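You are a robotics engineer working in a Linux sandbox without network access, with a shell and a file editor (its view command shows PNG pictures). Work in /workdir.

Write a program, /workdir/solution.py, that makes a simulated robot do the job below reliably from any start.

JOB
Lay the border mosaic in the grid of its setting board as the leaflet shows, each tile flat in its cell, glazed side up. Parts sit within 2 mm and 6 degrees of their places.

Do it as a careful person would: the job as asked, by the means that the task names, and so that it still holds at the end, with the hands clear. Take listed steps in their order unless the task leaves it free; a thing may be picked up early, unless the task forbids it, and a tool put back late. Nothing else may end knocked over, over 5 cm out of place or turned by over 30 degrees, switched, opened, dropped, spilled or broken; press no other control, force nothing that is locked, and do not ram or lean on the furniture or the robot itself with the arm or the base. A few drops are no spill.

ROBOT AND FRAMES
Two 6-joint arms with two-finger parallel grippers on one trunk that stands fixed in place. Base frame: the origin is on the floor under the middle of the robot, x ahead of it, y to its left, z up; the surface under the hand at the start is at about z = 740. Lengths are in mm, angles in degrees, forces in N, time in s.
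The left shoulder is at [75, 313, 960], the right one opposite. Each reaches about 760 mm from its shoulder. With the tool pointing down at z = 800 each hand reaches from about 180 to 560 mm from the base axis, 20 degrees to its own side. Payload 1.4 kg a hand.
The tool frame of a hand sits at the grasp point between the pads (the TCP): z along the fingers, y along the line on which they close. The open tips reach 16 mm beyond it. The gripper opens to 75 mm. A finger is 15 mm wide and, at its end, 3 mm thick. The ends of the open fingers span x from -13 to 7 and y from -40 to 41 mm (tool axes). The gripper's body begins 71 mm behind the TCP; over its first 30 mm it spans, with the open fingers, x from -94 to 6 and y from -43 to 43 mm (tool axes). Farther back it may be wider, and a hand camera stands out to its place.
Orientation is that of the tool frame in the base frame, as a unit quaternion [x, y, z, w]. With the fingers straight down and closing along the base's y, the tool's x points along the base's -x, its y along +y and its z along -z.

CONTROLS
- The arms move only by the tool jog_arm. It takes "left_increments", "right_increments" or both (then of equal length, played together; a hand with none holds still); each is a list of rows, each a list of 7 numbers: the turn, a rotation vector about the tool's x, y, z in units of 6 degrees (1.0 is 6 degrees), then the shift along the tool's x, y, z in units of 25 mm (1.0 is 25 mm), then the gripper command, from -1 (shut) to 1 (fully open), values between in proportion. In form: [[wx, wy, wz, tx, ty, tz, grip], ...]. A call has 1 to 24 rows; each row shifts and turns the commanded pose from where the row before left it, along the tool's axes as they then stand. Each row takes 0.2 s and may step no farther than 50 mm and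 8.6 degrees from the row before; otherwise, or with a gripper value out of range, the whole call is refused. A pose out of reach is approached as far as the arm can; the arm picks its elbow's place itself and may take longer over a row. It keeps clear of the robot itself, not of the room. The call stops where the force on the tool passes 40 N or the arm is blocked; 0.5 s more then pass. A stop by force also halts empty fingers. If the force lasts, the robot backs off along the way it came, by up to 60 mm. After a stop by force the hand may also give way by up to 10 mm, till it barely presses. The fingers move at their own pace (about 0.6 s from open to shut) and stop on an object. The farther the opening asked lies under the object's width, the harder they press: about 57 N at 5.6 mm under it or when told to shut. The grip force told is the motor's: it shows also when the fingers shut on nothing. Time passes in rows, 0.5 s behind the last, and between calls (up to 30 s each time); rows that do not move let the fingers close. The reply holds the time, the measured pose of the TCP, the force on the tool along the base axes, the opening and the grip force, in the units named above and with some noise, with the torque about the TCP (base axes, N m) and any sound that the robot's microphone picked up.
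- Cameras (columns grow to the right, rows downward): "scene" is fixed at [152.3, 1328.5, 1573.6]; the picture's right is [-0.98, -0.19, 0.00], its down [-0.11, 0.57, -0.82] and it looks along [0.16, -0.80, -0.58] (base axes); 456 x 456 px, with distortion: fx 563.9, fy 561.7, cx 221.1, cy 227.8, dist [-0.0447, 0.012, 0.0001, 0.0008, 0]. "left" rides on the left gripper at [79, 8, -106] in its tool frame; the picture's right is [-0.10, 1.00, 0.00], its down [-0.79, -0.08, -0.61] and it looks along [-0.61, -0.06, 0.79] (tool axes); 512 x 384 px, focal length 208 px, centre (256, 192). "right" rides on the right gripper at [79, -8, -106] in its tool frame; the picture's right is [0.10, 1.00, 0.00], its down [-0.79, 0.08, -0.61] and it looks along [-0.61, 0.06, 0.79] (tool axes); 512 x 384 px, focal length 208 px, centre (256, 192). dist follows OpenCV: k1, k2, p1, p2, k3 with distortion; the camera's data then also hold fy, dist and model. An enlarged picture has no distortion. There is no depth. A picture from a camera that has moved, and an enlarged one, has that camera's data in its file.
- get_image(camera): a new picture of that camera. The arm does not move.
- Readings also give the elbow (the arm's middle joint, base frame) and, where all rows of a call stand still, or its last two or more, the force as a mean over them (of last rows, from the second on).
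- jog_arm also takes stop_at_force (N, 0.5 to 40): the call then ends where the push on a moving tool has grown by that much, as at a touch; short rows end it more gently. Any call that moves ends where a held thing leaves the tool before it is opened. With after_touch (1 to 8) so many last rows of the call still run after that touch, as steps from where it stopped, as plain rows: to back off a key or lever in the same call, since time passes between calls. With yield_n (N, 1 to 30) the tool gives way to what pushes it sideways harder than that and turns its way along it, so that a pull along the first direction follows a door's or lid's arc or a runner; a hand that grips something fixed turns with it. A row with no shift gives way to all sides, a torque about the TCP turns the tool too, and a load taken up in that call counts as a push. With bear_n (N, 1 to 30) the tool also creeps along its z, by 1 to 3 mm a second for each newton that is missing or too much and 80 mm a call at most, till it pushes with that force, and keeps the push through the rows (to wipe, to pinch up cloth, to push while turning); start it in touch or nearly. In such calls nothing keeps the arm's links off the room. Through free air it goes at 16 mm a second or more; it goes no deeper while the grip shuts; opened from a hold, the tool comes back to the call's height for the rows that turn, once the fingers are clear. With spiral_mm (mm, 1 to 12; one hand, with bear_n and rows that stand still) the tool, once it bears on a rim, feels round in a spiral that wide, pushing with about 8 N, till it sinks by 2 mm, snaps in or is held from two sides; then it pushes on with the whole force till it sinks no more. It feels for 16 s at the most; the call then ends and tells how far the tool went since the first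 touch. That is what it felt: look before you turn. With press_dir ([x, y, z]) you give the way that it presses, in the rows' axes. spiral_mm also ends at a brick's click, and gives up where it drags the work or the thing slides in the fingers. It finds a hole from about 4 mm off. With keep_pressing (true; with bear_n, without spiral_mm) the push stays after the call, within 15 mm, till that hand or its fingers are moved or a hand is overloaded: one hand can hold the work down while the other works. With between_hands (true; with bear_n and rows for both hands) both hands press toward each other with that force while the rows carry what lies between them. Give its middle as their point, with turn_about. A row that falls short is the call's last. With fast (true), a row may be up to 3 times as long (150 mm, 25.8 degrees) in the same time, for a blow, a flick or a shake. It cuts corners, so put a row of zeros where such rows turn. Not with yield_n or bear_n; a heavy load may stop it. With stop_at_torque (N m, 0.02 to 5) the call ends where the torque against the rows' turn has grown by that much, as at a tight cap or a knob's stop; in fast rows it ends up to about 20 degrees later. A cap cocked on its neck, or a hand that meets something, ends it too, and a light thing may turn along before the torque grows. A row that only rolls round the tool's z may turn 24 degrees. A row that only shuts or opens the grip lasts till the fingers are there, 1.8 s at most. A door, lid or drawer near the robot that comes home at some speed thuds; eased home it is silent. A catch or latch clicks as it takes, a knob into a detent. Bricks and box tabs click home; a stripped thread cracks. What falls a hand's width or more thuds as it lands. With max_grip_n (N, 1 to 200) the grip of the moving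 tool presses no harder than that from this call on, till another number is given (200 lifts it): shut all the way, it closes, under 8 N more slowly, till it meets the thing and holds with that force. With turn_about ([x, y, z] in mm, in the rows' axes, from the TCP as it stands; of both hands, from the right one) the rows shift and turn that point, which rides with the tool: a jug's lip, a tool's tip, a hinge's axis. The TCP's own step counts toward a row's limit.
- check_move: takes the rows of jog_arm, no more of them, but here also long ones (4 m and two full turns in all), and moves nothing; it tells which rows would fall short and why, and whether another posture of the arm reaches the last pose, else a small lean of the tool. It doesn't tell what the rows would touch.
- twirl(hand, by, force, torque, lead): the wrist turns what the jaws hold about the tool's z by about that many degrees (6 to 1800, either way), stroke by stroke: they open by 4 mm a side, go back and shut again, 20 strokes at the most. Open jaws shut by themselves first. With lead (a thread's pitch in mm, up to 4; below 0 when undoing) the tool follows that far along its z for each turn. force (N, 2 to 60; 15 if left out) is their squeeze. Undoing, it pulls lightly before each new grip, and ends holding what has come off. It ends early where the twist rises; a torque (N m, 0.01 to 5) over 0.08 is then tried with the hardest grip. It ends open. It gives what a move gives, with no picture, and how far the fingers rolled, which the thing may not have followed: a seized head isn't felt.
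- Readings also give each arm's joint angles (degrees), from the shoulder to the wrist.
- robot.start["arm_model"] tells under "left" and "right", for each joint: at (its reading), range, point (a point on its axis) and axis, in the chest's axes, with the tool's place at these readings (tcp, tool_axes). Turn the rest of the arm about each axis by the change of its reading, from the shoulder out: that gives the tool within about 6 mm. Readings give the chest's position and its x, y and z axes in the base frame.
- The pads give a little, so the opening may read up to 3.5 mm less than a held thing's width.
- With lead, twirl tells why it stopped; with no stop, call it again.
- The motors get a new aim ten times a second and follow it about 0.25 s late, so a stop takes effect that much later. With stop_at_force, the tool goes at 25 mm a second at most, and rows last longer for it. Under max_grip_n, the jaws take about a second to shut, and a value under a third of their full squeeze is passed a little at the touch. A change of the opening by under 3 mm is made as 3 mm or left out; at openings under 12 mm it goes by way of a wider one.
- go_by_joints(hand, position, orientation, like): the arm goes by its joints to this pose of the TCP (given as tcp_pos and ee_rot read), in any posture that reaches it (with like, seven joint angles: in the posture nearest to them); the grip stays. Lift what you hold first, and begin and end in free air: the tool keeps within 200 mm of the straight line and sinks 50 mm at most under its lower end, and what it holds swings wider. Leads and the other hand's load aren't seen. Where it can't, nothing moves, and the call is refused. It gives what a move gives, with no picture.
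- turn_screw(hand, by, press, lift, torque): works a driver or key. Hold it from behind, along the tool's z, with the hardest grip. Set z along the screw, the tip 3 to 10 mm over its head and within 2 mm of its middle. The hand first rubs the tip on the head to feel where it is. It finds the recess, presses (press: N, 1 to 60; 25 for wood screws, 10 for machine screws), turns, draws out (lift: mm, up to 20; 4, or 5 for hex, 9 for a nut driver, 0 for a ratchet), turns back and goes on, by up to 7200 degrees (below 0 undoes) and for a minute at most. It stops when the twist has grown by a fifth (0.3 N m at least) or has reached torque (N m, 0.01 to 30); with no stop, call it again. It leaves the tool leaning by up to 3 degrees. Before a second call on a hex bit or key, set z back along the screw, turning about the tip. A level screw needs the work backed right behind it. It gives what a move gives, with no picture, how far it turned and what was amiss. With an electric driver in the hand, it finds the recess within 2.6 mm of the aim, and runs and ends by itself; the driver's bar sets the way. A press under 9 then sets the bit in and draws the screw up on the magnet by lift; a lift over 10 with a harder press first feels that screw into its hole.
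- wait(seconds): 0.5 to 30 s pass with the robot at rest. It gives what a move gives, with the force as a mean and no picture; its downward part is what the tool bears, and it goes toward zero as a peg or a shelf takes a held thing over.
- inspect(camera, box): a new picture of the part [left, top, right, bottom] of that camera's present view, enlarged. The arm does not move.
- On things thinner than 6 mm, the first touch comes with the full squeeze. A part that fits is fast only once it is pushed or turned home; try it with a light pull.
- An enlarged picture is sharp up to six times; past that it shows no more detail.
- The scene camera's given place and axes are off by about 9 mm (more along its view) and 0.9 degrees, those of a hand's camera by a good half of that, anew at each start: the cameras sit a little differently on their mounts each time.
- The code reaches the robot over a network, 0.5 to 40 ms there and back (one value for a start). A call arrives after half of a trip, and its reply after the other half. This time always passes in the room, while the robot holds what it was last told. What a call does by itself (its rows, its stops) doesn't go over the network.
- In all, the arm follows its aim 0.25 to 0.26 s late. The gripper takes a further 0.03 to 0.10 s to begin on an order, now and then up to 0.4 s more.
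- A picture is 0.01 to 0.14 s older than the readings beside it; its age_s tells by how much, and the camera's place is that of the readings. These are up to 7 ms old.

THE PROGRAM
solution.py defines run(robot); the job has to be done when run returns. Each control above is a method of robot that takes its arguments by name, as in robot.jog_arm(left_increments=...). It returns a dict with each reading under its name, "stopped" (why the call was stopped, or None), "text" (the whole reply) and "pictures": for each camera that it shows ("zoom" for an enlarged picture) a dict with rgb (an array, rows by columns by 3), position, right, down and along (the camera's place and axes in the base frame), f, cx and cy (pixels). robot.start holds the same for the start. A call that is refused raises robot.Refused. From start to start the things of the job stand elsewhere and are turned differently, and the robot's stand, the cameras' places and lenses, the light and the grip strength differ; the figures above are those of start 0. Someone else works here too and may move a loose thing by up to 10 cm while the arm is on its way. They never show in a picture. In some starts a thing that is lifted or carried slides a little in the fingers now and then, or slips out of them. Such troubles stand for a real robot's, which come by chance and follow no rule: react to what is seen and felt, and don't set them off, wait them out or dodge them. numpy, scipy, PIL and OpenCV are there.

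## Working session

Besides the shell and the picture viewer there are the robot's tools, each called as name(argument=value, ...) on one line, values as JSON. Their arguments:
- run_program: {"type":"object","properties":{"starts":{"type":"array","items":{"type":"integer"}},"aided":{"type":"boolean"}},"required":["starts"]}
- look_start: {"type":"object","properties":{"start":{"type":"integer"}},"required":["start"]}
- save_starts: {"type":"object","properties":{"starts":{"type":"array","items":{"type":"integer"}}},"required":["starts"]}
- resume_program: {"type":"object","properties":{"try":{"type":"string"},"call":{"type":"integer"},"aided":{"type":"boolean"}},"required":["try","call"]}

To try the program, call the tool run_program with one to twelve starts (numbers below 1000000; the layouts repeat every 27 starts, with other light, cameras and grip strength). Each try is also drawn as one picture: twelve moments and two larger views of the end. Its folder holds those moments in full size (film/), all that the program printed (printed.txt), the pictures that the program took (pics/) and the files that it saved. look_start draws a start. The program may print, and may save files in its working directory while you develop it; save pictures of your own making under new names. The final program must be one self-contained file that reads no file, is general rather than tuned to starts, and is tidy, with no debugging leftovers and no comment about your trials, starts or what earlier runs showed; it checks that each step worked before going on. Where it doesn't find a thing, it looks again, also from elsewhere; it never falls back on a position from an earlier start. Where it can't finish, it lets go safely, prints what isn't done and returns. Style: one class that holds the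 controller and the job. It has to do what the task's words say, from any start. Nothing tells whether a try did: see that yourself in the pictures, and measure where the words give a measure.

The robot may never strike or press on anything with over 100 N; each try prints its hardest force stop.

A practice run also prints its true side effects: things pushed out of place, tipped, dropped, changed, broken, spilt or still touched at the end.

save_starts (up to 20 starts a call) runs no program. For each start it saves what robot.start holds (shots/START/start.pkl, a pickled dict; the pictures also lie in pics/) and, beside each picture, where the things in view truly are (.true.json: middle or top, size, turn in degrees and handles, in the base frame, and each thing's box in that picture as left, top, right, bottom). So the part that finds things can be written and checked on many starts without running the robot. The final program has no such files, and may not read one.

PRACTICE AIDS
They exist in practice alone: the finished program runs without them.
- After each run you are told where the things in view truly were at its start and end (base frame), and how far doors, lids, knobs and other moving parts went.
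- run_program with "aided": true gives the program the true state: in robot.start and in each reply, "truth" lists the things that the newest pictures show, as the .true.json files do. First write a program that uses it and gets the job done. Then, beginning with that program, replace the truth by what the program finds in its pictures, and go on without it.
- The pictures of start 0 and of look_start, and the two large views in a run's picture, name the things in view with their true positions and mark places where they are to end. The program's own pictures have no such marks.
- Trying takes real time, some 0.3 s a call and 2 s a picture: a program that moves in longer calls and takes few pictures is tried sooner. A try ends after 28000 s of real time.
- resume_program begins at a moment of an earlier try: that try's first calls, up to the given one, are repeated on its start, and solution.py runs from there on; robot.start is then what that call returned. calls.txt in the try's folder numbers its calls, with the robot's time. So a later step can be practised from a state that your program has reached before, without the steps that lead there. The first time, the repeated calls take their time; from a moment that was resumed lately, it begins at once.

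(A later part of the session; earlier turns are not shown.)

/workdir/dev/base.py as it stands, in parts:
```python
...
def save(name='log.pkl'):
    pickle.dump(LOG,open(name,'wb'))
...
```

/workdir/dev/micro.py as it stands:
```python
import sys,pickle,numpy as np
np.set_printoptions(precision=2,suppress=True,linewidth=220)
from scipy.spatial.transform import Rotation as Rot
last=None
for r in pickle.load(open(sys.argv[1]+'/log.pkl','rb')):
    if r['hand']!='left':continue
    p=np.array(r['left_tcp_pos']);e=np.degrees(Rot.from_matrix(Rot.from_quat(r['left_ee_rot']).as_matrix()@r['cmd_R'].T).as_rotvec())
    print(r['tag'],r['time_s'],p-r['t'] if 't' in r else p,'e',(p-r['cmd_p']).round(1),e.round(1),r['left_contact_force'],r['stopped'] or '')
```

run_program(starts=[4])

```text
start 4: the program ran to its end; ended at 135 s after 158 calls; force stops 0; side effects: none; picture: runs/008_start4/film.png
truly, at the start (base frame, mm): wide bar tile middle [556.0, -240.0, 745.0], turned 125.0 degrees; lozenge tile middle [534.0, -109.0, 745.0], turned -65.0 degrees; narrow bar tile middle [572.0, 396.0, 745.0], turned 166.0 degrees; narrow bar tile middle [606.0, -353.0, 745.0], turned 13.0 degrees; corner tile middle [293.0, -145.0, 745.0], turned 86.0 degrees; corner tile middle [260.0, -331.0, 745.0], turned 96.0 degrees; corner tile middle [304.0, 371.0, 745.0], turned -112.0 degrees; corner tile middle [230.0, 463.0, 745.0], turned -129.0 degrees; pencil tile middle [514.0, 222.0, 747.0], turned -63.0 degrees; pencil tile middle [221.0, 76.0, 747.0], turned 67.0 degrees; wide bar tile middle [225.0, 559.0, 745.0], turned -99.0 degrees; lozenge tile middle [349.0, 452.0, 745.0], turned 77.0 degrees; narrow bar tile middle [440.0, -219.0, 745.0],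 turned 108.0 degrees; narrow bar tile middle [401.0, -332.0, 745.0], turned 22.0 degrees; corner tile middle [431.0, 397.0, 745.0], turned 73.0 degrees; corner tile middle [217.0, 195.0, 745.0], turned 105.0 degrees
truly, at the end (base frame, mm): wide bar tile middle [556.0, -240.0, 745.0], turned 125.0 degrees; lozenge tile middle [534.0, -109.0, 745.0], turned -65.0 degrees; narrow bar tile middle [572.0, 396.0, 745.0], turned 166.0 degrees; narrow bar tile middle [606.0, -353.0, 745.0], turned 13.0 degrees; corner tile middle [293.0, -145.0, 745.0], turned 86.0 degrees; corner tile middle [260.0, -331.0, 745.0], turned 96.0 degrees; corner tile middle [304.0, 371.0, 745.0], turned -112.0 degrees; corner tile middle [230.0, 463.0, 745.0], turned -129.0 degrees; pencil tile middle [514.0, 222.0, 747.0], turned -63.0 degrees; pencil tile middle [221.0, 76.0, 747.0], turned 67.0 degrees; wide bar tile middle [225.0, 559.0, 745.0], turned -99.0 degrees; lozenge tile middle [349.0, 452.0, 745.0], turned 77.0 degrees; narrow bar tile middle [440.0, -219.0, 745.0], turned 108.0 degrees; narrow bar tile middle [401.0, -332.0, 745.0], turned 22.0 degrees; corner tile middle [431.0, 397.0, 745.0], turned 73.0 degrees; corner tile middle [217.0, 195.0, 745.0], turned 105.0 degrees
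```

```bash
cd /workdir; python3 dev/micro.py runs/008_start4 | sed 's/  */ /g'
```

```text
 4.0 [371. 220.9 849.2] e [ 1. 0.9 -0.8] [-0.1 -0.1 0.2] [-1.1, -0.3, 1.2] 
 5.6 [371.2 222.3 809.9] e [ 1.2 2.3 -0.1] [ 0. 0.2 -0.2] [0.7, 0.1, 0.8] 
zero 6.3 [371.2 222.3 809.9] e [ 1.2 2.3 -0.1] [ 0. 0.2 -0.2] [0.1, -0.2, 1.1] 
zero 7.0 [371.2 222.3 809.9] e [ 1.2 2.3 -0.1] [ 0. 0.2 -0.2] [-1.4, -0.3, 1.6] 
zero 7.7 [371.2 222.3 809.8] e [ 1.2 2.3 -0.2] [ 0. 0.2 -0.2] [-0.4, -0.6, 1.4] 
x.02 8.4 [371.1 222.3 809.8] e [ 1.1 2.3 -0.2] [ 0. 0.2 -0.2] [0.2, -1.3, 1.6] 
x.02 9.2 [371.1 222.3 809.8] e [ 1.1 2.3 -0.2] [ 0. 0.2 -0.2] [-0.3, -0.1, 0.4] 
x.02 9.9 [371.1 222.3 809.8] e [ 1. 2.3 -0.2] [ 0. 0.2 -0.2] [0.4, 0.7, 0.8] 
x.02 10.6 [371.1 222.3 809.8] e [ 1. 2.3 -0.2] [ 0. 0.2 -0.2] [-0.7, -0.5, 1.0] 
x.02 11.3 [371.1 222.3 809.8] e [ 1. 2.3 -0.2] [ 0. 0.2 -0.2] [0.1, -0.3, 1.3] 
x.02 12.0 [371. 222.3 809.7] e [ 0.9 2.3 -0.3] [ 0. 0.2 -0.2] [-0.6, -0.3, 0.1] 
x.02 12.7 [371. 222.3 809.7] e [ 0.9 2.3 -0.3] [ 0. 0.2 -0.2] [-0.5, 0.3, 1.8] 
x.02 13.4 [371. 222.3 809.7] e [ 0.8 2.3 -0.3] [ 0. 0.2 -0.2] [0.5, 0.2, 0.3] 
x.02 14.2 [371. 222.4 809.7] e [ 0.8 2.4 -0.3] [ 0. 0.2 -0.2] [-0.8, 0.6, 1.1] 
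x.02 14.9 [371. 222.4 809.7] e [ 0.8 2.4 -0.3] [ 0. 0.2 -0.2] [0.7, 0.1, 0.4] 
x.2 15.6 [370.9 221.5 809.9] e [ 0.5 1.5 -0.1] [ 0. 0.2 -0.2] [-1.5, 0.4, -0.3] 
x.2 16.3 [370.7 221.5 809.9] e [ 0.1 1.5 -0.1] [ 0. 0.2 -0.2] [1.2, -0.2, -0.1] 
x.2 17.0 [370.8 220.6 809.8] e [ 0. 0.6 -0.2] [ 0. 0.2 -0.2] [-0.9, 0.8, 0.2] 
x.2 17.7 [370.8 220.6 809.8] e [-0.2 0.6 -0.2] [ 0. 0.2 -0.2] [-0.9, -0.1, -0.6] 
x.2 18.4 [371.1 220.3 810.1] e [-0.1 0.3 0.1] [ 0. 0.2 -0.1] [-0.9, 0.6, 0.4] 
x.2 19.2 [371.1 220.3 810.1] e [-0.3 0.3 0.1] [ 0.1 0.1 -0.2] [-0.8, 0.8, 0.0] 
x.2 19.9 [371.1 220.9 809.2] e [-0.5 0.9 -0.8] [ 0. 0.2 -0.1] [-1.5, 0.5, 0.7] 
x.2 20.6 [371.1 220.9 809.3] e [-0.7 0.9 -0.7] [ 0. 0.2 -0.1] [-2.3, 0.3, 0.8] 
x.2 21.3 [371. 220.4 809.2] e [-1. 0.4 -0.8] [ 0. 0.2 -0.1] [-1.1, 0.9, 0.2] 
x.2 22.0 [371.5 220.9 809.3] e [-0.7 0.9 -0.7] [0. 0.2 0. ] [-1.9, 0.1, 0.6] 
x.2 22.7 [371.5 220.8 809.3] e [-0.9 0.8 -0.7] [0.1 0.1 0. ] [-1.5, 0.5, -1.1] 
x.2 23.5 [371.8 220.3 809.5] e [-0.8 0.3 -0.5] [ 0.1 0.1 -0.1] [-0.8, -0.6, 1.1] 
x.2 24.2 [371.8 220.3 809.5] e [-1. 0.3 -0.5] [ 0.1 0.1 -0.1] [-1.8, 0.3, -0.1] 
x.2 24.9 [371.8 220.3 809.5] e [-1.2 0.3 -0.5] [ 0.1 0.1 -0.1] [-1.8, -0.2, 0.0] 
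-x.2 25.6 [371.9 220.3 809.5] e [-0.9 0.3 -0.5] [ 0.1 0.1 -0.1] [-1.5, 0.1, 0.3] 
-x.2 26.3 [371.9 220.4 809.6] e [-0.7 0.4 -0.4] [ 0.1 0.1 -0.1] [-0.1, 0.4, -0.7] 
-x.2 27.0 [371.9 220.4 809.6] e [-0.5 0.4 -0.4] [ 0.1 0.1 -0.1] [-1.6, 0.6, -0.6] 
-x.2 27.8 [371.9 220.4 809.6] e [-0.3 0.4 -0.4] [ 0.1 0.1 -0.1] [0.0, -0.2, 0.0] 
-x.2 28.5 [371.9 220.4 809.6] e [-0.1 0.4 -0.4] [ 0.1 0.1 -0.1] [-0.4, 0.2, -0.4] 
-x.2 29.2 [371.9 220.4 809.6] e [ 0.1 0.4 -0.4] [ 0.1 0.1 -0.1] [-0.4, -0.1, 0.0] 
-x.2 29.9 [371.9 220.4 809.6] e [ 0.3 0.4 -0.4] [ 0.1 0.1 -0.1] [0.5, 0.5, 0.1] 
-x.2 30.6 [371.9 220.4 809.6] e [ 0.5 0.4 -0.4] [ 0.1 0.1 -0.1] [0.0, 0.3, 0.1] 
-x.2 31.3 [371.9 220.4 809.6] e [ 0.7 0.4 -0.4] [ 0.1 0.1 -0.1] [0.1, 0.1, 0.6] 
-x.2 32.0 [370.8 220.2 809.5] e [-0.2 0.2 -0.5] [ 0. 0.2 -0.1] [1.0, -0.4, 0.1] 
-x.2 32.8 [370.9 220.6 809.9] e [ 0.1 0.6 -0.1] [0.1 0.1 0. ] [1.6, 0.2, 0.1] 
-x.2 33.5 [370.9 220.6 809.9] e [ 0.3 0.6 -0.1] [0.1 0.1 0. ] [1.3, 0.3, -0.3] 
-x.2 34.2 [370.9 220.6 809.9] e [ 0.5 0.6 -0.1] [0.1 0.1 0. ] [1.4, 0.3, -0.5] 
-x.2 34.9 [370. 221.3 808.8] e [-0.2 1.3 -1.2] [0. 0.2 0.1] [1.0, -0.1, 0.0] 
y.2 35.6 [369.1 221. 808.7] e [-1.1 0.8 -1.3] [0. 0.3 0. ] [1.6, -1.0, -0.1] 
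y.2 36.3 [369.8 221. 809.3] e [-0.4 0.6 -0.7] [0. 0.2 0. ] [-1.1, -0.3, -0.5] 
y.2 37.0 [369.8 221. 809.4] e [-0.4 0.4 -0.6] [0. 0.2 0. ] [-0.5, -0.4, -0.4] 
y.2 37.8 [369.8 221. 809.4] e [-0.4 0.2 -0.6] [0. 0.2 0. ] [0.1, 0.0, -0.3] 
y.2 38.5 [370.6 221.3 810. ] e [0.4 0.3 0. ] [0. 0.2 0.1] [0.5, 0.9, -1.2] 
y.2 39.2 [370.6 221.2 809.9] e [ 0.4 0. -0.1] [0. 0.2 0.1] [1.1, -0.1, -1.1] 
y.2 39.9 [371.4 221.6 809.9] e [ 1.2 0.2 -0.1] [0. 0.2 0.1] [-2.1, -0.1, 0.8] 
y.2 40.6 [371.4 221.6 809.9] e [ 1.2 0. -0.1] [0. 0.2 0.1] [-1.0, -0.4, -0.2] 
y.2 41.4 [371.2 222.1 809.8] e [ 1. 0.3 -0.2] [0. 0.2 0.1] [1.2, -1.6, -0.2] 
y.2 42.1 [371.2 222.1 809.8] e [ 1. 0.1 -0.2] [0. 0.2 0.1] [0.6, 0.1, -1.6] 
y.2 42.8 [370.7 222.8 809.3] e [ 0.5 0.6 -0.7] [0. 0.2 0.1] [0.3, -1.0, 0.4] 
y.2 43.5 [370.6 222.7 809.4] e [ 0.4 0.3 -0.6] [0. 0.2 0.1] [1.0, 0.4, 0.6] 
y.2 44.2 [371.3 222.8 809.4] e [ 1.1 0.2 -0.6] [0. 0.2 0.1] [-2.0, -0.9, 0.2] 
y.2 44.9 [371.3 222.8 809.4] e [ 1.1 0. -0.6] [0. 0.2 0.1] [-1.7, -0.1, 0.5] 
-y.2 45.6 [371.3 222.8 809.4] e [ 1.1 0.2 -0.6] [0. 0.2 0.1] [-1.1, -0.1, 0.6] 
-y.2 46.4 [371.4 222.9 809.4] e [ 1.2 0.5 -0.6] [0. 0.2 0.1] [-0.3, 0.6, 0.2] 
-y.2 47.1 [371.4 222.9 809.4] e [ 1.2 0.7 -0.6] [0. 0.2 0.1] [-0.9, -0.4, 0.1] 
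-y.2 47.8 [371.2 223.4 809.5] e [ 1. 1.4 -0.5] [0. 0.2 0.1] [0.8, -0.8, -0.4] 
-y.2 48.5 [371.2 223.4 809.5] e [ 1. 1.6 -0.5] [0. 0.2 0.1] [1.7, -0.6, 0.8] 
-y.2 49.2 [370.4 222.7 809.4] e [ 0.2 1.1 -0.6] [0. 0.2 0. ] [-0.9, 0.7, -0.8] 
-y.2 50.0 [370.3 222.4 809.7] e [ 0.1 1. -0.3] [ 0.1 0.1 -0.1] [-1.7, 0.5, 0.5] 
-y.2 50.7 [369.6 221.2 810.2] e [-0.6 0. 0.2] [ 0. 0.2 -0.1] [-0.3, -0.1, 0.3] 
-y.2 51.4 [369.9 220.8 810.1] e [-0.3 -0.2 0.1] [ 0.1 0.1 -0.1] [-2.2, -0.1, -0.4] 
-y.2 52.1 [369.8 220.9 810.2] e [-0.4 0.1 0.2] [ 0.1 0.1 -0.1] [0.4, -0.5, 0.8] 
-y.2 52.8 [369.8 220.9 810.2] e [-0.4 0.3 0.2] [ 0.1 0.1 -0.1] [0.8, 0.9, -0.3] 
-y.2 53.5 [369.8 220.9 810.2] e [-0.4 0.5 0.2] [ 0.1 0.1 -0.1] [0.8, -0.7, -0.5] 
-y.2 54.2 [370. 220.4 810.2] e [-0.2 0.2 0.2] [ 0.1 0.1 -0.1] [-1.4, 1.5, -0.1] 
-y.2 55.0 [370.1 220.4 810.2] e [-0.1 0.4 0.2] [ 0.1 0.1 -0.1] [-1.4, 0.4, -0.2] 
up 55.9 [369.7 221.3 817. ] e [-0.5 1.3 -1. ] [ 0.1 0.1 -0.1] [2.4, -1.0, -1.9] 
down1 56.6 [370.1 221. 809.6] e [-0.1 1. -0.4] [0.1 0.1 0. ] [0.0, 0.4, 1.7] 
up 57.5 [370.1 220.1 816.4] e [-0.1 0.1 -1.6] [ 0. 0.2 -0.1] [0.8, -0.5, -1.3] 
down1 58.2 [370.2 220.4 809.8] e [ 0. 0.4 -0.2] [ 0.1 0.1 -0.1] [0.3, 0.3, 0.7] 
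up 59.1 [370. 219.8 817.4] e [-0.2 -0.2 -0.6] [ 0. 0.2 -0.1] [-2.0, 0.4, 0.1] 
down1 59.9 [369.4 219.4 811.6] e [-0.8 -0.6 1.6] [ 0.1 0.1 -0.1] [0.2, 0.1, 1.3] 
up 60.8 [370.1 221. 816.9] e [-0.1 1. -1.1] [0. 0.2 0. ] [-0.8, -0.4, -1.1] 
down1 61.5 [370.2 219.9 810.9] e [ 0. -0.1 0.9] [ 0. -0. 0.] [-0.2, 0.1, 0.3] 
up 62.4 [370.4 220.1 816.5] e [ 0.2 0.1 -1.5] [0. 0.2 0. ] [0.2, -0.8, -1.9] 
down1 63.1 [370.1 219.8 810.9] e [-0.1 -0.2 0.9] [ 0. -0. 0.] [0.2, -0.2, 1.5] 
up 64.0 [370.6 220.9 816.8] e [ 0.4 0.9 -1.2] [0. 0.2 0. ] [0.4, -0.2, -1.5] 
down4 65.4 [370.8 220.7 809.3] e [ 0.6 0.7 -0.7] [0. 0.2 0. ] [-1.6, -0.2, 0.1] 
up 66.3 [370.5 220.1 816.9] e [ 0.3 0.1 -1.1] [0. 0.2 0. ] [-0.7, -0.3, -1.7] 
down4 67.6 [371.2 220.7 810. ] e [1. 0.7 0. ] [ 0. -0. 0.] [-0.9, -0.5, 0.2] 
up 68.5 [370.2 221.1 817.4] e [ 0. 1.1 -0.6] [0. 0.2 0. ] [-1.4, 0.7, -0.9] 
down4 69.8 [369.1 221.3 811.4] e [-1.1 1.3 1.4] [ 0. -0. 0.] [0.0, 0.3, 1.0] 
up 70.8 [369.9 220.7 816.8] e [-0.3 0.7 -1.2] [0. 0.2 0. ] [2.9, 0.4, -2.0] 
down4 72.1 [370. 220.7 810.2] e [-0.2 0.7 0.2] [ 0. -0. 0.] [0.0, 0.1, 0.7] 
up 73.0 [369.3 221. 817.8] e [-0.9 1. -0.2] [0. 0.2 0. ] [1.7, 0.8, -1.1] 
down4 74.3 [369.2 221. 811. ] e [-1. 1. 1.] [0. 0.2 0. ] [0.5, -0.2, 0.9] 
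up 75.2 [369.8 220.6 816.4] e [-0.4 0.6 -1.6] [ 0. 0.2 -0.1] [-0.4, -1.2, -0.9] 
down10 77.7 [370.6 220.6 810.2] e [0.4 0.6 0.2] [0. 0.2 0.2] [-0.1, 0.3, 0.1] 
up 78.6 [370.2 220.5 817.4] e [ 0. 0.5 -0.6] [0. 0.2 0. ] [3.7, 0.6, -1.2] 
down10 81.2 [371. 220.5 811.1] e [0.8 0.5 1.1] [0. 0.2 0. ] [-0.5, -0.1, 0.6] 
up 82.1 [370.5 220.7 817.5] e [ 0.3 0.7 -0.5] [0. 0.2 0. ] [0.0, 0.2, -1.1] 
down10 84.6 [370.1 221. 811.1] e [-0.1 1. 1.1] [0. 0.2 0. ] [0.8, -0.2, 0.6] 
up 85.5 [369.4 221.1 816.6] e [-0.8 1.1 -1.4] [0. 0.2 0. ] [0.3, 0.4, -1.6] 
down10 88.0 [369.8 220.4 809.8] e [-0.4 0.4 -0.2] [ 0. 0.2 -0.1] [-0.5, 0.0, 0.9] 
up 88.9 [369.9 220.1 817.2] e [-0.3 0.1 -0.8] [ 0. 0.2 -0.1] [-0.2, -0.1, -1.8] 
down10 91.5 [369.9 220.8 809.7] e [-0.3 0.8 -0.3] [0. 0.2 0. ] [-1.8, -1.0, 0.9] 
up 92.4 [369.6 220.5 816.6] e [-0.6 0.5 -1.4] [0. 0.2 0. ] [2.2, -1.1, -1.7] 
downF 93.7 [369.8 221. 810.8] e [-0.4 1. 0.8] [0.1 0.1 0. ] [-0.1, 0.2, 0.4] 
up 94.6 [370. 221.4 817.4] e [-0.2 1.4 -0.6] [0. 0.2 0.2] [0.7, -0.2, -1.1] 
downF 95.9 [369.7 220.9 810.2] e [-0.5 0.9 0.2] [0.1 0.1 0. ] [-0.2, -0.2, 1.7] 
up 96.8 [369.6 220.3 818. ] e [-0.6 0.3 0. ] [ 0. 0.2 -0.1] [0.0, 0.8, -1.7] 
downF 98.2 [369.8 220.5 810.7] e [-0.4 0.5 0.7] [ 0.1 0.1 -0.1] [-0.1, -0.4, 0.8] 
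up 99.1 [369.9 220.3 816.9] e [-0.3 0.3 -1.1] [ 0. 0.2 -0.1] [0.4, 0.0, -0.8] 
downF 100.4 [370.3 219.7 810.1] e [ 0.1 -0.3 0.1] [ 0. 0.2 -0.1] [-2.0, 0.3, 1.2] 
loop 101.1 [-0.12 0.88 0.45] e [-0. 0.6 0.6] [ 0. 0.2 -0.1] [-1.0, 1.3, 0.5] 
loop 101.8 [-0.02 0.38 -0.05] e [-0. 0.7 0.4] [ 0. 0.2 -0.1] [-0.6, 1.0, 1.0] 
loop 102.5 [ 0.08 -0.22 -0.45] e [ 0.1 0.4 -0.1] [ 0. 0.2 -0.1] [-1.0, -0.1, 0.3] 
loop 103.2 [ 0.08 -0.22 -0.55] e [ 0.1 0.2 -0.5] [ 0. 0.2 -0.1] [-0.4, 0.4, -0.2] 
loop 104.0 [ 0.08 -0.02 0.05] e [ 0.2 0.3 -0.3] [ 0.1 0.1 -0.1] [1.1, 0.0, -0.8] 
loop 104.7 [ 0.08 -0.02 0.05] e [ 0.2 0.2 -0.2] [ 0.1 0.1 -0.1] [0.8, 0.0, -0.6] 
loop 105.4 [ 0.7 -0.38 -0.38] e [ 0.9 -0.1 -0.6] [0. 0.2 0. ] [2.9, 0.2, -1.5] 
loop 106.1 [0.4 0.22 0.02] e [ 1.1 0.2 -0.5] [ 0. -0. 0.] [1.1, -0.6, 0.5] 
loop 106.8 [-0.8 0.52 0.62] e [0.2 0.7 0.2] [0. 0.2 0. ] [1.0, -0.1, 0.6] 
loop 107.5 [-0.7 0.42 0.52] e [-0.2 0.9 0.5] [0. 0.2 0. ] [-1.1, 0.1, -0.6] 
loop 108.2 [ 0.3 -0.38 0.52] e [0.3 0.4 0.9] [ 0. -0. 0.] [-1.3, -1.3, 0.2] 
loop 109.0 [-0.1 0.52 -0.98] e [ 0.1 1. -0.3] [0. 0.2 0. ] [0.3, 0.0, 0.5] 
loop 109.7 [-0.64 -0.38 -0.46] e [-0.6 0.7 -0.7] [0. 0.2 0. ] [-1.2, -0.5, 0.9] 
loop 110.4 [ 0.46 0.12 -0.36] e [ 0.1 0.9 -1. ] [0. 0.2 0. ] [-1.6, 0.4, -0.2] 
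loop 111.1 [ 0.46 0.02 -0.26] e [ 0.4 0.9 -1.1] [0. 0.2 0. ] [-0.9, -0.2, 0.7] 
loop 111.8 [-0.44 -0.68 -0.36] e [-0.2 0.2 -1.4] [0. 0.2 0. ] [1.3, 0.1, -0.7] 
loop 112.5 [-0.34 -0.18 0.84] e [-0.4 0.2 -0.4] [0. 0.2 0. ] [2.8, 0.0, -1.6] 
loop 113.3 [-0.14 0.02 0.54] e [-0.4 0.3 -0.2] [0. 0.2 0. ] [-1.0, -0.3, 0.2] 
loop 114.0 [0.19 1.2 0.18] e [-0.2 1.5 0. ] [0. 0.2 0. ] [-2.4, -1.4, 0.7] 
loop 114.7 [0.79 0. 0.28] e [0.5 1.2 0.3] [ 0. -0. 0.] [-2.2, -0.1, 1.1] 
loop 115.4 [ 0.09 -0.5 0.08] e [0.4 0.7 0.3] [ 0. -0. -0.1] [-0.2, -0.4, 1.3] 
loop 116.1 [-0.71 -1. -0.22] e [-0.4 -0.2 0. ] [ 0.1 0.1 -0.1] [1.3, 0.5, 0.9] 
loop 116.8 [ 0.19 0.2 -0.22] e [ 0. 0.3 -0.1] [0. 0.2 0. ] [-2.5, 0.1, 0.3] 
loop 117.5 [-0.31 -0.4 0.08] e [-0.3 -0.1 0. ] [ 0. 0.2 -0.1] [0.8, -0.4, -0.8] 
loop 118.3 [0.36 0.1 0.22] e [ 0. -0. 0.2] [ 0. -0. -0.1] [-1.4, 0.4, 0.4] 
loop 119.0 [0.46 0.1 0.22] e [0.4 0. 0.4] [ 0. -0. -0.1] [-2.0, 0.0, 0.2] 
loop 119.7 [0.46 0.1 0.22] e [0.7 0.1 0.5] [ 0. -0. -0.1] [-1.6, 0.8, 0.5] 
loop 120.4 [ 0.46 -0. 0.22] e [1. 0.1 0.7] [ 0. -0. -0.1] [-1.6, 0.0, 1.1] 
loop 121.1 [-0.64 0.4 -0.78] e [ 0.2 0.5 -0.1] [ 0. 0.2 -0.1] [0.9, 0.3, 0.3] 
loop 121.8 [-0.34 0.1 -0.78] e [ 0.1 0.4 -0.7] [ 0. 0.2 -0.1] [-1.0, 0.2, 1.1] 
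loop 122.6 [ 0.45 -0.08 0.55] e [ 0.5 0.4 -0.1] [0. 0.2 0. ] [1.3, -0.8, 0.1] 
loop 123.3 [-1.05 -0.18 -0.05] e [-0.7 0.2 -0.4] [0. 0.2 0. ] [3.8, 0.2, -1.4] 
loop 124.0 [-0.85 0.42 -0.15] e [-1.2 0.7 -0.5] [0. 0.3 0. ] [-1.5, 0.1, -0.8] 
loop 124.7 [0.45 0.52 0.55] e [-0.5 1.1 0.1] [0. 0.2 0. ] [-3.8, 0.0, 0.2] 
loop 125.4 [ 0.75 -0.48 -0.65] e [ 0.1 0.4 -0.7] [ 0. 0.2 -0.1] [0.7, -0.6, 0.7] 
loop 126.1 [-0.15 0.02 -0.55] e [-0.3 0.6 -1.1] [0. 0.3 0. ] [-1.4, 0.1, 0.6] 
loop 126.8 [-0.1 0.56 0.43] e [-0.4 1.2 -0.6] [0. 0.2 0. ] [1.7, 0.2, 0.1] 
loop 127.6 [ 0. -0.14 -0.07] e [-0.3 0.9 -0.8] [ 0.1 0.1 -0.1] [-0.6, -0.6, -0.2] 
loop 128.3 [ 0. -0.14 -0.07] e [-0.3 0.8 -0.9] [ 0.1 0.1 -0.1] [-1.1, -0.1, 1.5] 
loop 129.0 [ 0. -0.14 -0.07] e [-0.3 0.7 -0.9] [ 0.1 0.1 -0.1] [0.0, 0.2, 1.0] 
loop 129.7 [1. 0.36 0.63] e [ 0.7 1.1 -0.3] [0.1 0.1 0. ] [-1.2, 0.0, 1.2] 
loop 130.4 [ 0.1 -0.24 -0.07] e [ 0.5 0.7 -0.5] [ 0.1 0.1 -0.1] [0.5, 0.4, -0.5] 
loop 131.1 [-0.95 0.08 -0.78] e [-0.5 0.8 -1.3] [0. 0.2 0. ] [2.1, -0.4, -1.2] 
loop 131.9 [ 0.25 -0.42 0.22] e [ 0.1 0.4 -0.9] [ 0.1 0.1 -0.1] [0.8, -0.1, 0.5] 
loop 132.6 [-1.25 -0.12 -0.28] e [-1.3 0.4 -1.2] [0. 0.2 0. ] [1.7, 0.5, -0.9] 
loop 133.3 [0.15 0.28 0.42] e [-0.7 0.7 -0.7] [0.1 0.1 0. ] [-1.0, -0.1, -0.9] 
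loop 134.0 [0.25 0.28 0.42] e [-0.5 0.9 -0.4] [0.1 0.1 0. ] [-0.4, 0.8, 0.3] 
loop 134.7 [0.25 0.28 0.42] e [-0.4 1.1 -0.1] [0.1 0.1 0. ] [-0.6, 0.2, 0.1] 
```

```bash
cd /workdir; python3 -c "
from PIL import Image
W=Image.new('RGB',(1600,1200))
for i,(f,b) in enumerate([('033',(110,70,330,290)),('050',(110,80,330,260)),('044',(80,60,300,260)),('055',(0,120,260,384))]):
    im=Image.open(f'runs/005_start0/pics/{f}_zoom.png').crop(b);s=min(800/im.width,600/im.height)
    im=im.resize((int(im.width*s),int(im.height*s)),Image.BICUBIC).point(lambda v:min(255,int(255*(v/200)**.8)))
    W.paste(im,((i%2)*800,(i//2)*600))
W.save('pics/z.png')"
```

```text
(no output)
```

View /workdir/pics/z.png

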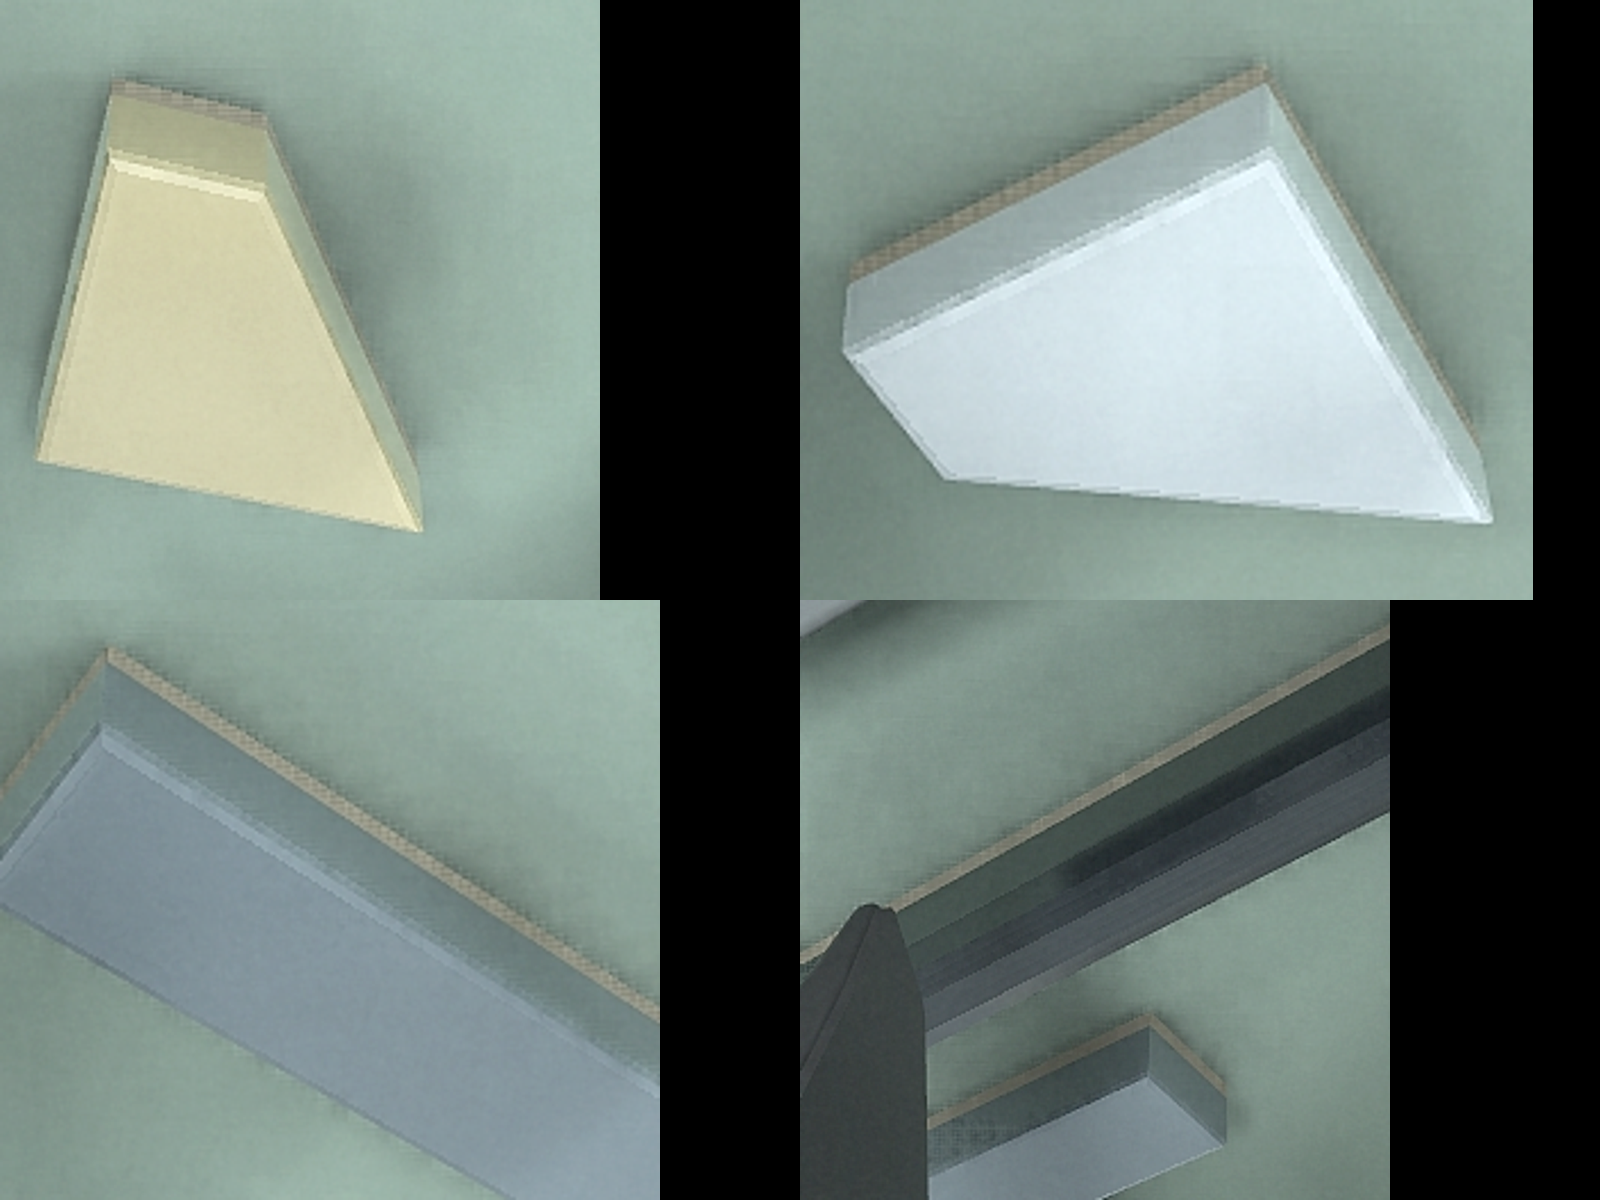

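```bash
cd /workdir; ls; ls dev runs; cat dev/kin.py dev/base.py dev/vis0.py
```

```text
dev
pics
runs
shots
solution.py
start0
dev:
base.py
boardfit0.py
calfit.py
kin.py
lash.py
micro.py
sheet.py
vis0.py

runs:
002_start1
003_start0
004_start0
005_start0
006_start0
006_start1
006_start4
007_start4
008_start4
import numpy as np
from scipy.spatial.transform import Rotation as Rot
IDX=[0,1,3,4,5,6]
def rod(a,t):
    K=np.array([[0,-a[2],a[1]],[a[2],0,-a[0]],[-a[1],a[0],0]])
    return np.eye(3)+np.sin(t)*K+(1-np.cos(t))*K@K
class Kin:
    def __init__(s,start,n):
        m=start['arm_model'][n];c=np.array([0,0,960.])
        s.q0=np.array(m['at'])[IDX];s.lim=np.array(m['range'])[IDX]
        s.pt=np.array(m['point'])[IDX]+c;s.ax=np.array(m['axis'])[IDX];s.ax/=np.linalg.norm(s.ax,axis=1)[:,None]
        s.p0=np.array(m['tcp'])+c;s.R0=Rot.from_matrix(np.array(m['tool_axes']).T).as_matrix()
    def fk(s,q,jac=False):
        R=np.eye(3);t=np.zeros(3);A=[];P=[]
        for a,p,d in zip(s.ax,s.pt,np.radians(q-s.q0)):
            A.append(R@a);P.append(R@p+t)
            r=rod(a,d);t=t+R@(p-r@p);R=R@r
        p=R@s.p0+t;R=R@s.R0
        if not jac: return p,R
        A=np.array(A);P=np.array(P)
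        return p,R,np.vstack([np.cross(A,p-P).T,A.T]),A,P
    def ik(s,p,R,q=None):
        if q is None:
            d=p[:2]-s.pt[0][:2];az=np.degrees(np.arctan2(d[1],d[0]))
            yaw=np.degrees(np.arctan2(-R[0,1],R[1,1]));sg=s.ax[0][2]
            q=np.array([az*sg,30,90,55,90,((yaw-az+180)%360-180)*s.ax[5][2]])
        q=np.array(q,float)
        for i in range(60):
            pp,RR,J,_,_=s.fk(q,True)
            e=np.r_[p-pp,200*Rot.from_matrix(R@RR.T).as_rotvec()];J[3:]*=200
            if np.linalg.norm(e)<.01: return q
            d=np.degrees(np.linalg.solve(J.T@J+25*np.eye(6),J.T@e));q+=d*min(1,20/np.abs(d).max())
        return None
    def ok(s,q,m=3): return q is not None and np.all(q>s.lim[:,0]+m) and np.all(q<s.lim[:,1]-m)
import numpy as np, pickle, time
from scipy.spatial.transform import Rotation as Rot
LOG=[]
def down(yaw=0,tilt=0,az=0):
    R=Rot.from_euler('z',yaw,degrees=True).as_matrix()@np.diag([-1.,1,-1])
    ax=np.array([np.sin(np.radians(az)),-np.cos(np.radians(az)),0])
    return Rot.from_rotvec(ax*np.radians(tilt)).as_matrix()@R
class H:
    def __init__(s,robot,n):
        s.r=robot;s.n=n;st=robot.start
        s.p=np.array(st[n+'_tcp_pos'],float);s.R=Rot.from_quat(st[n+'_ee_rot']).as_matrix();s.g=1.
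    def rows(s,p,R,n=None,g=None,step=40):
        p=np.array(p,float)
        rv=Rot.from_matrix(s.R.T@R).as_rotvec()
        if g is not None: s.g=g
        if n is None: n=int(max(1,np.ceil(np.linalg.norm(p-s.p)/step),np.ceil(np.degrees(np.linalg.norm(rv))/8)))
        out=[];d=(p-s.p)/n
        for i in range(n):
            out.append([*(np.degrees(rv)/n/6),*(s.R.T@d/25),s.g])
            s.R=s.R@Rot.from_rotvec(rv/n).as_matrix()
        s.p=p
        return [[float(v) for v in r] for r in out]
    def jog(s,rows,tag='',**k):
        t=time.time()
        r=s.r.jog_arm(**{s.n+'_increments':rows},**k)
        s.rec(r,tag,time.time()-t);return r
    def go(s,p,R=None,n=None,g=None,tag='',hold=0,**k):
        rows=s.rows(p,s.R if R is None else R,n,g)+[[0,0,0,0,0,0,s.g]]*hold
        while len(rows)>24:
            s.jog(rows[:24]);rows=rows[24:]
        return s.jog(rows,tag,**k)
    def rec(s,r,tag='',dt=0):
        n=s.n;s.last=r
        s.mp=np.array(r[n+'_tcp_pos']);s.mR=Rot.from_quat(r[n+'_ee_rot']).as_matrix()
        e=np.degrees(Rot.from_matrix(s.mR@s.R.T).as_rotvec())
        print(tag,n[0],'t',r['time_s'],'cmd',s.p.round(1),'err',(s.mp-s.p).round(1),e.round(2),'F',r[n+'_contact_force'],'w',r[n+'_width'],r[n+'_grasp_force'],'q',r[n+'_joint angles'],r['stopped'],list(r.get('pictures',{})),round(dt,2))
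        LOG.append(dict(tag=tag,hand=n,cmd_p=s.p.copy(),cmd_R=s.R.copy(),**r))
    def pic(s,box=None,tag=''):
        r=s.r.get_image(camera=s.n) if box is None else s.r.inspect(camera=s.n,box=box)
        LOG.append(dict(tag=tag,hand=s.n,cmd_p=s.p.copy(),cmd_R=s.R.copy(),**r));return r
def save(name='log.pkl'):
    pickle.dump(LOG,open(name,'wb'))
def px(r,P,name=None):
    c=r['pictures'][name or list(r['pictures'])[0]];d=np.array(P)-c['position']
    return np.array([c['cx']+c['f']*(d@c['right'])/(d@c['along']),c['cy']+c['f']*(d@c['down'])/(d@c['along'])])
def box(c,z):
    w,h=256/z,192/z;x=min(max(c[0],w),512-w);y=min(max(c[1],h),384-h)
    return [x-w,y-h,x+w,y+h]
import cv2
from scipy.ndimage import map_coordinates
def mk(R,t):
    T=np.eye(4);T[:3,:3]=R;T[:3,3]=np.ravel(t);return T
def camT(c): return mk(Rot.from_matrix(np.array([c['right'],c['down'],c['along']]).T).as_matrix(),c['position'])
def proj(c,T,P):
    X=P@T[:3,:3].T+T[:3,3];z=np.maximum(X[...,2],1)
    return np.stack([c['cx']+c['f']*X[...,0]/z,c['cy']+c['f']*X[...,1]/z],-1)
def back(c,T,uv,z):
    d=np.c_[(uv[:,0]-c['cx'])/c['f'],(uv[:,1]-c['cy'])/c['f'],np.ones(len(uv))]@T[:3,:3].T
    return T[:3,3]+d*((z-T[2,3])/np.minimum(d[:,2],-1e-3))[:,None]
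def ribs():
    S=[]
    for u in (-141,0):
        l=u+65
        S+=[((u+w,-33.5),(u+w,33.5)) for w in (27,103,122)]
        S+=[((u+27,0),(l-24,0)),((l+24,0),(u+103,0))]+[((l+s*24,0),(l,t*33.5)) for s in(-1,1) for t in (-1,1)]
    S+=[((u,-48.5),(u,48.5)) for u in(-141,0,141)]+[((-141,v),(141,v)) for v in(-48.5,-33.5,33.5,48.5)]
    S=np.array(S,float);P=[];D=[]
    for i,(p,q) in enumerate(S):
        L=np.linalg.norm(q-p);n=max(2,int(L/2.5))
        for t in (np.arange(n)+.5)/n:
            x=p+t*(q-p);a=np.delete(S,i,0);e=a[:,1]-a[:,0];tt=np.clip(((x-a[:,0])*e).sum(1)/(e*e).sum(1),0,1)
            if np.linalg.norm(a[:,0]+tt[:,None]*e-x,axis=1).min()>4.5: P.append([*x,1.5]);D.append([*(q-p)/L,0])
    return np.array(P),np.array(D)
RP,RD=ribs()
def orange(rgb):
    f=rgb.astype(np.float32);return (f[...,0]-f[...,1])/(f[...,0]+25)
def fitboard(c,T,rngs):
    f=c['rgb'].astype(np.float32);O=f[...,0]-f[...,1];h,w=O.shape
    for rng in rngs:
        a=proj(c,T,RP);tg=proj(c,T,RP+RD*.1)-a;tg/=np.linalg.norm(tg,axis=1)[:,None]+1e-9;n=np.c_[-tg[:,1],tg[:,0]]
        X=RP@T[:3,:3].T+T[:3,3];sc=c['f']/np.maximum(X[:,2],1)
        ok=(X[:,2]>20)&(a[:,0]>8)&(a[:,0]<w-8)&(a[:,1]>8)&(a[:,1]<h-8)
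        a,tg,n,sc,P=a[ok],tg[ok],n[ok],sc[ok],RP[ok]
        if len(a)<10: return T,0,9
        s=np.linspace(-1,1,41)[None]*((rng+1.7)*sc+1.5)[:,None]
        pts=a[:,None,None]+s[:,:,None,None]*n[:,None,None]+np.arange(-1,2)[None,None,:,None]*(tg*sc[:,None]*.7)[:,None,None]
        pr=map_coordinates(O,[pts[...,1]-.5,pts[...,0]-.5],order=1,mode='nearest').mean(2)
        base=np.percentile(pr,15,axis=1);pk=pr.max(1);W=np.clip((pr-base[:,None])/(pk-base+1e-3)[:,None]-.25,0,.4)
        good=(pk-base>12)&(W[:,0]==0)&(W[:,-1]==0)
        off=(W*s).sum(1)/(W.sum(1)+1e-9)
        if good.sum()<10: return T,0,9
        P,n,tgt=P[good],n[good],(np.sum(a*n,1)+off)[good];sc=sc[good]
        for it in range(5):
            X=P@T[:3,:3].T+T[:3,3];r=tgt-np.sum(proj(c,T,P)*n,1)
            g=np.c_[n,-(n*X[:,:2]).sum(1)/X[:,2]]*(c['f']/X[:,2])[:,None]
            m=X.mean(0);J=np.c_[np.cross(X-m,g),g];wt=1/(1+(r/(sc*rng*.15))**2)
            x=np.linalg.solve(J.T@(J*wt[:,None])+np.diag([1,1,1,1e-4,1e-4,1e-4]),J.T@(r*wt))
            R=Rot.from_rotvec(x[:3]).as_matrix();T=mk(R,m-R@m+x[3:])@T
    return T,int((abs(r)<.3*sc).sum()),float(np.median(abs(r/sc)))
def orange_pts(c):
    m=(orange(c['rgb'])>.15).astype(np.uint8)
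    n,lab=cv2.connectedComponents(cv2.dilate(m,np.ones((5,5),np.uint8)))
    cnt=np.bincount(lab[m>0],minlength=n+1);k=cnt.argmax()
    y,x=np.nonzero((lab==k)&(m>0));return np.c_[x,y]+.5
def findboard(c):
    uv=orange_pts(c);P=back(c,camT(c),uv,765)[:,:2]
    (cx,cy),(w,h),a=cv2.minAreaRect(P.astype(np.float32));a=np.radians(a+(90 if h>w else 0))
    best=(None,-1,0)
    for f in (0,np.pi):
        u=np.array([np.cos(a+f),np.sin(a+f)]);v=np.array([-u[1],u[0]]);sg=np.array([[-1,-1],[1,-1],[1,1],[-1,1]])
        img=np.array([uv[(P@(s*u+t*v)).argmax()] for s,t in sg])
        _,rv,t=cv2.solvePnP(np.c_[sg*[141.7,49.2],[1.5]*4],img,np.array([[c['f'],0,c['cx']],[0,c['f'],c['cy']],[0,0,1]]),None,flags=cv2.SOLVEPNP_SQPNP)
        r=fitboard(c,mk(cv2.Rodrigues(rv)[0],t),[4,3,2,1.5,1])
        if r[1]>best[1]: best=r
    return best
```

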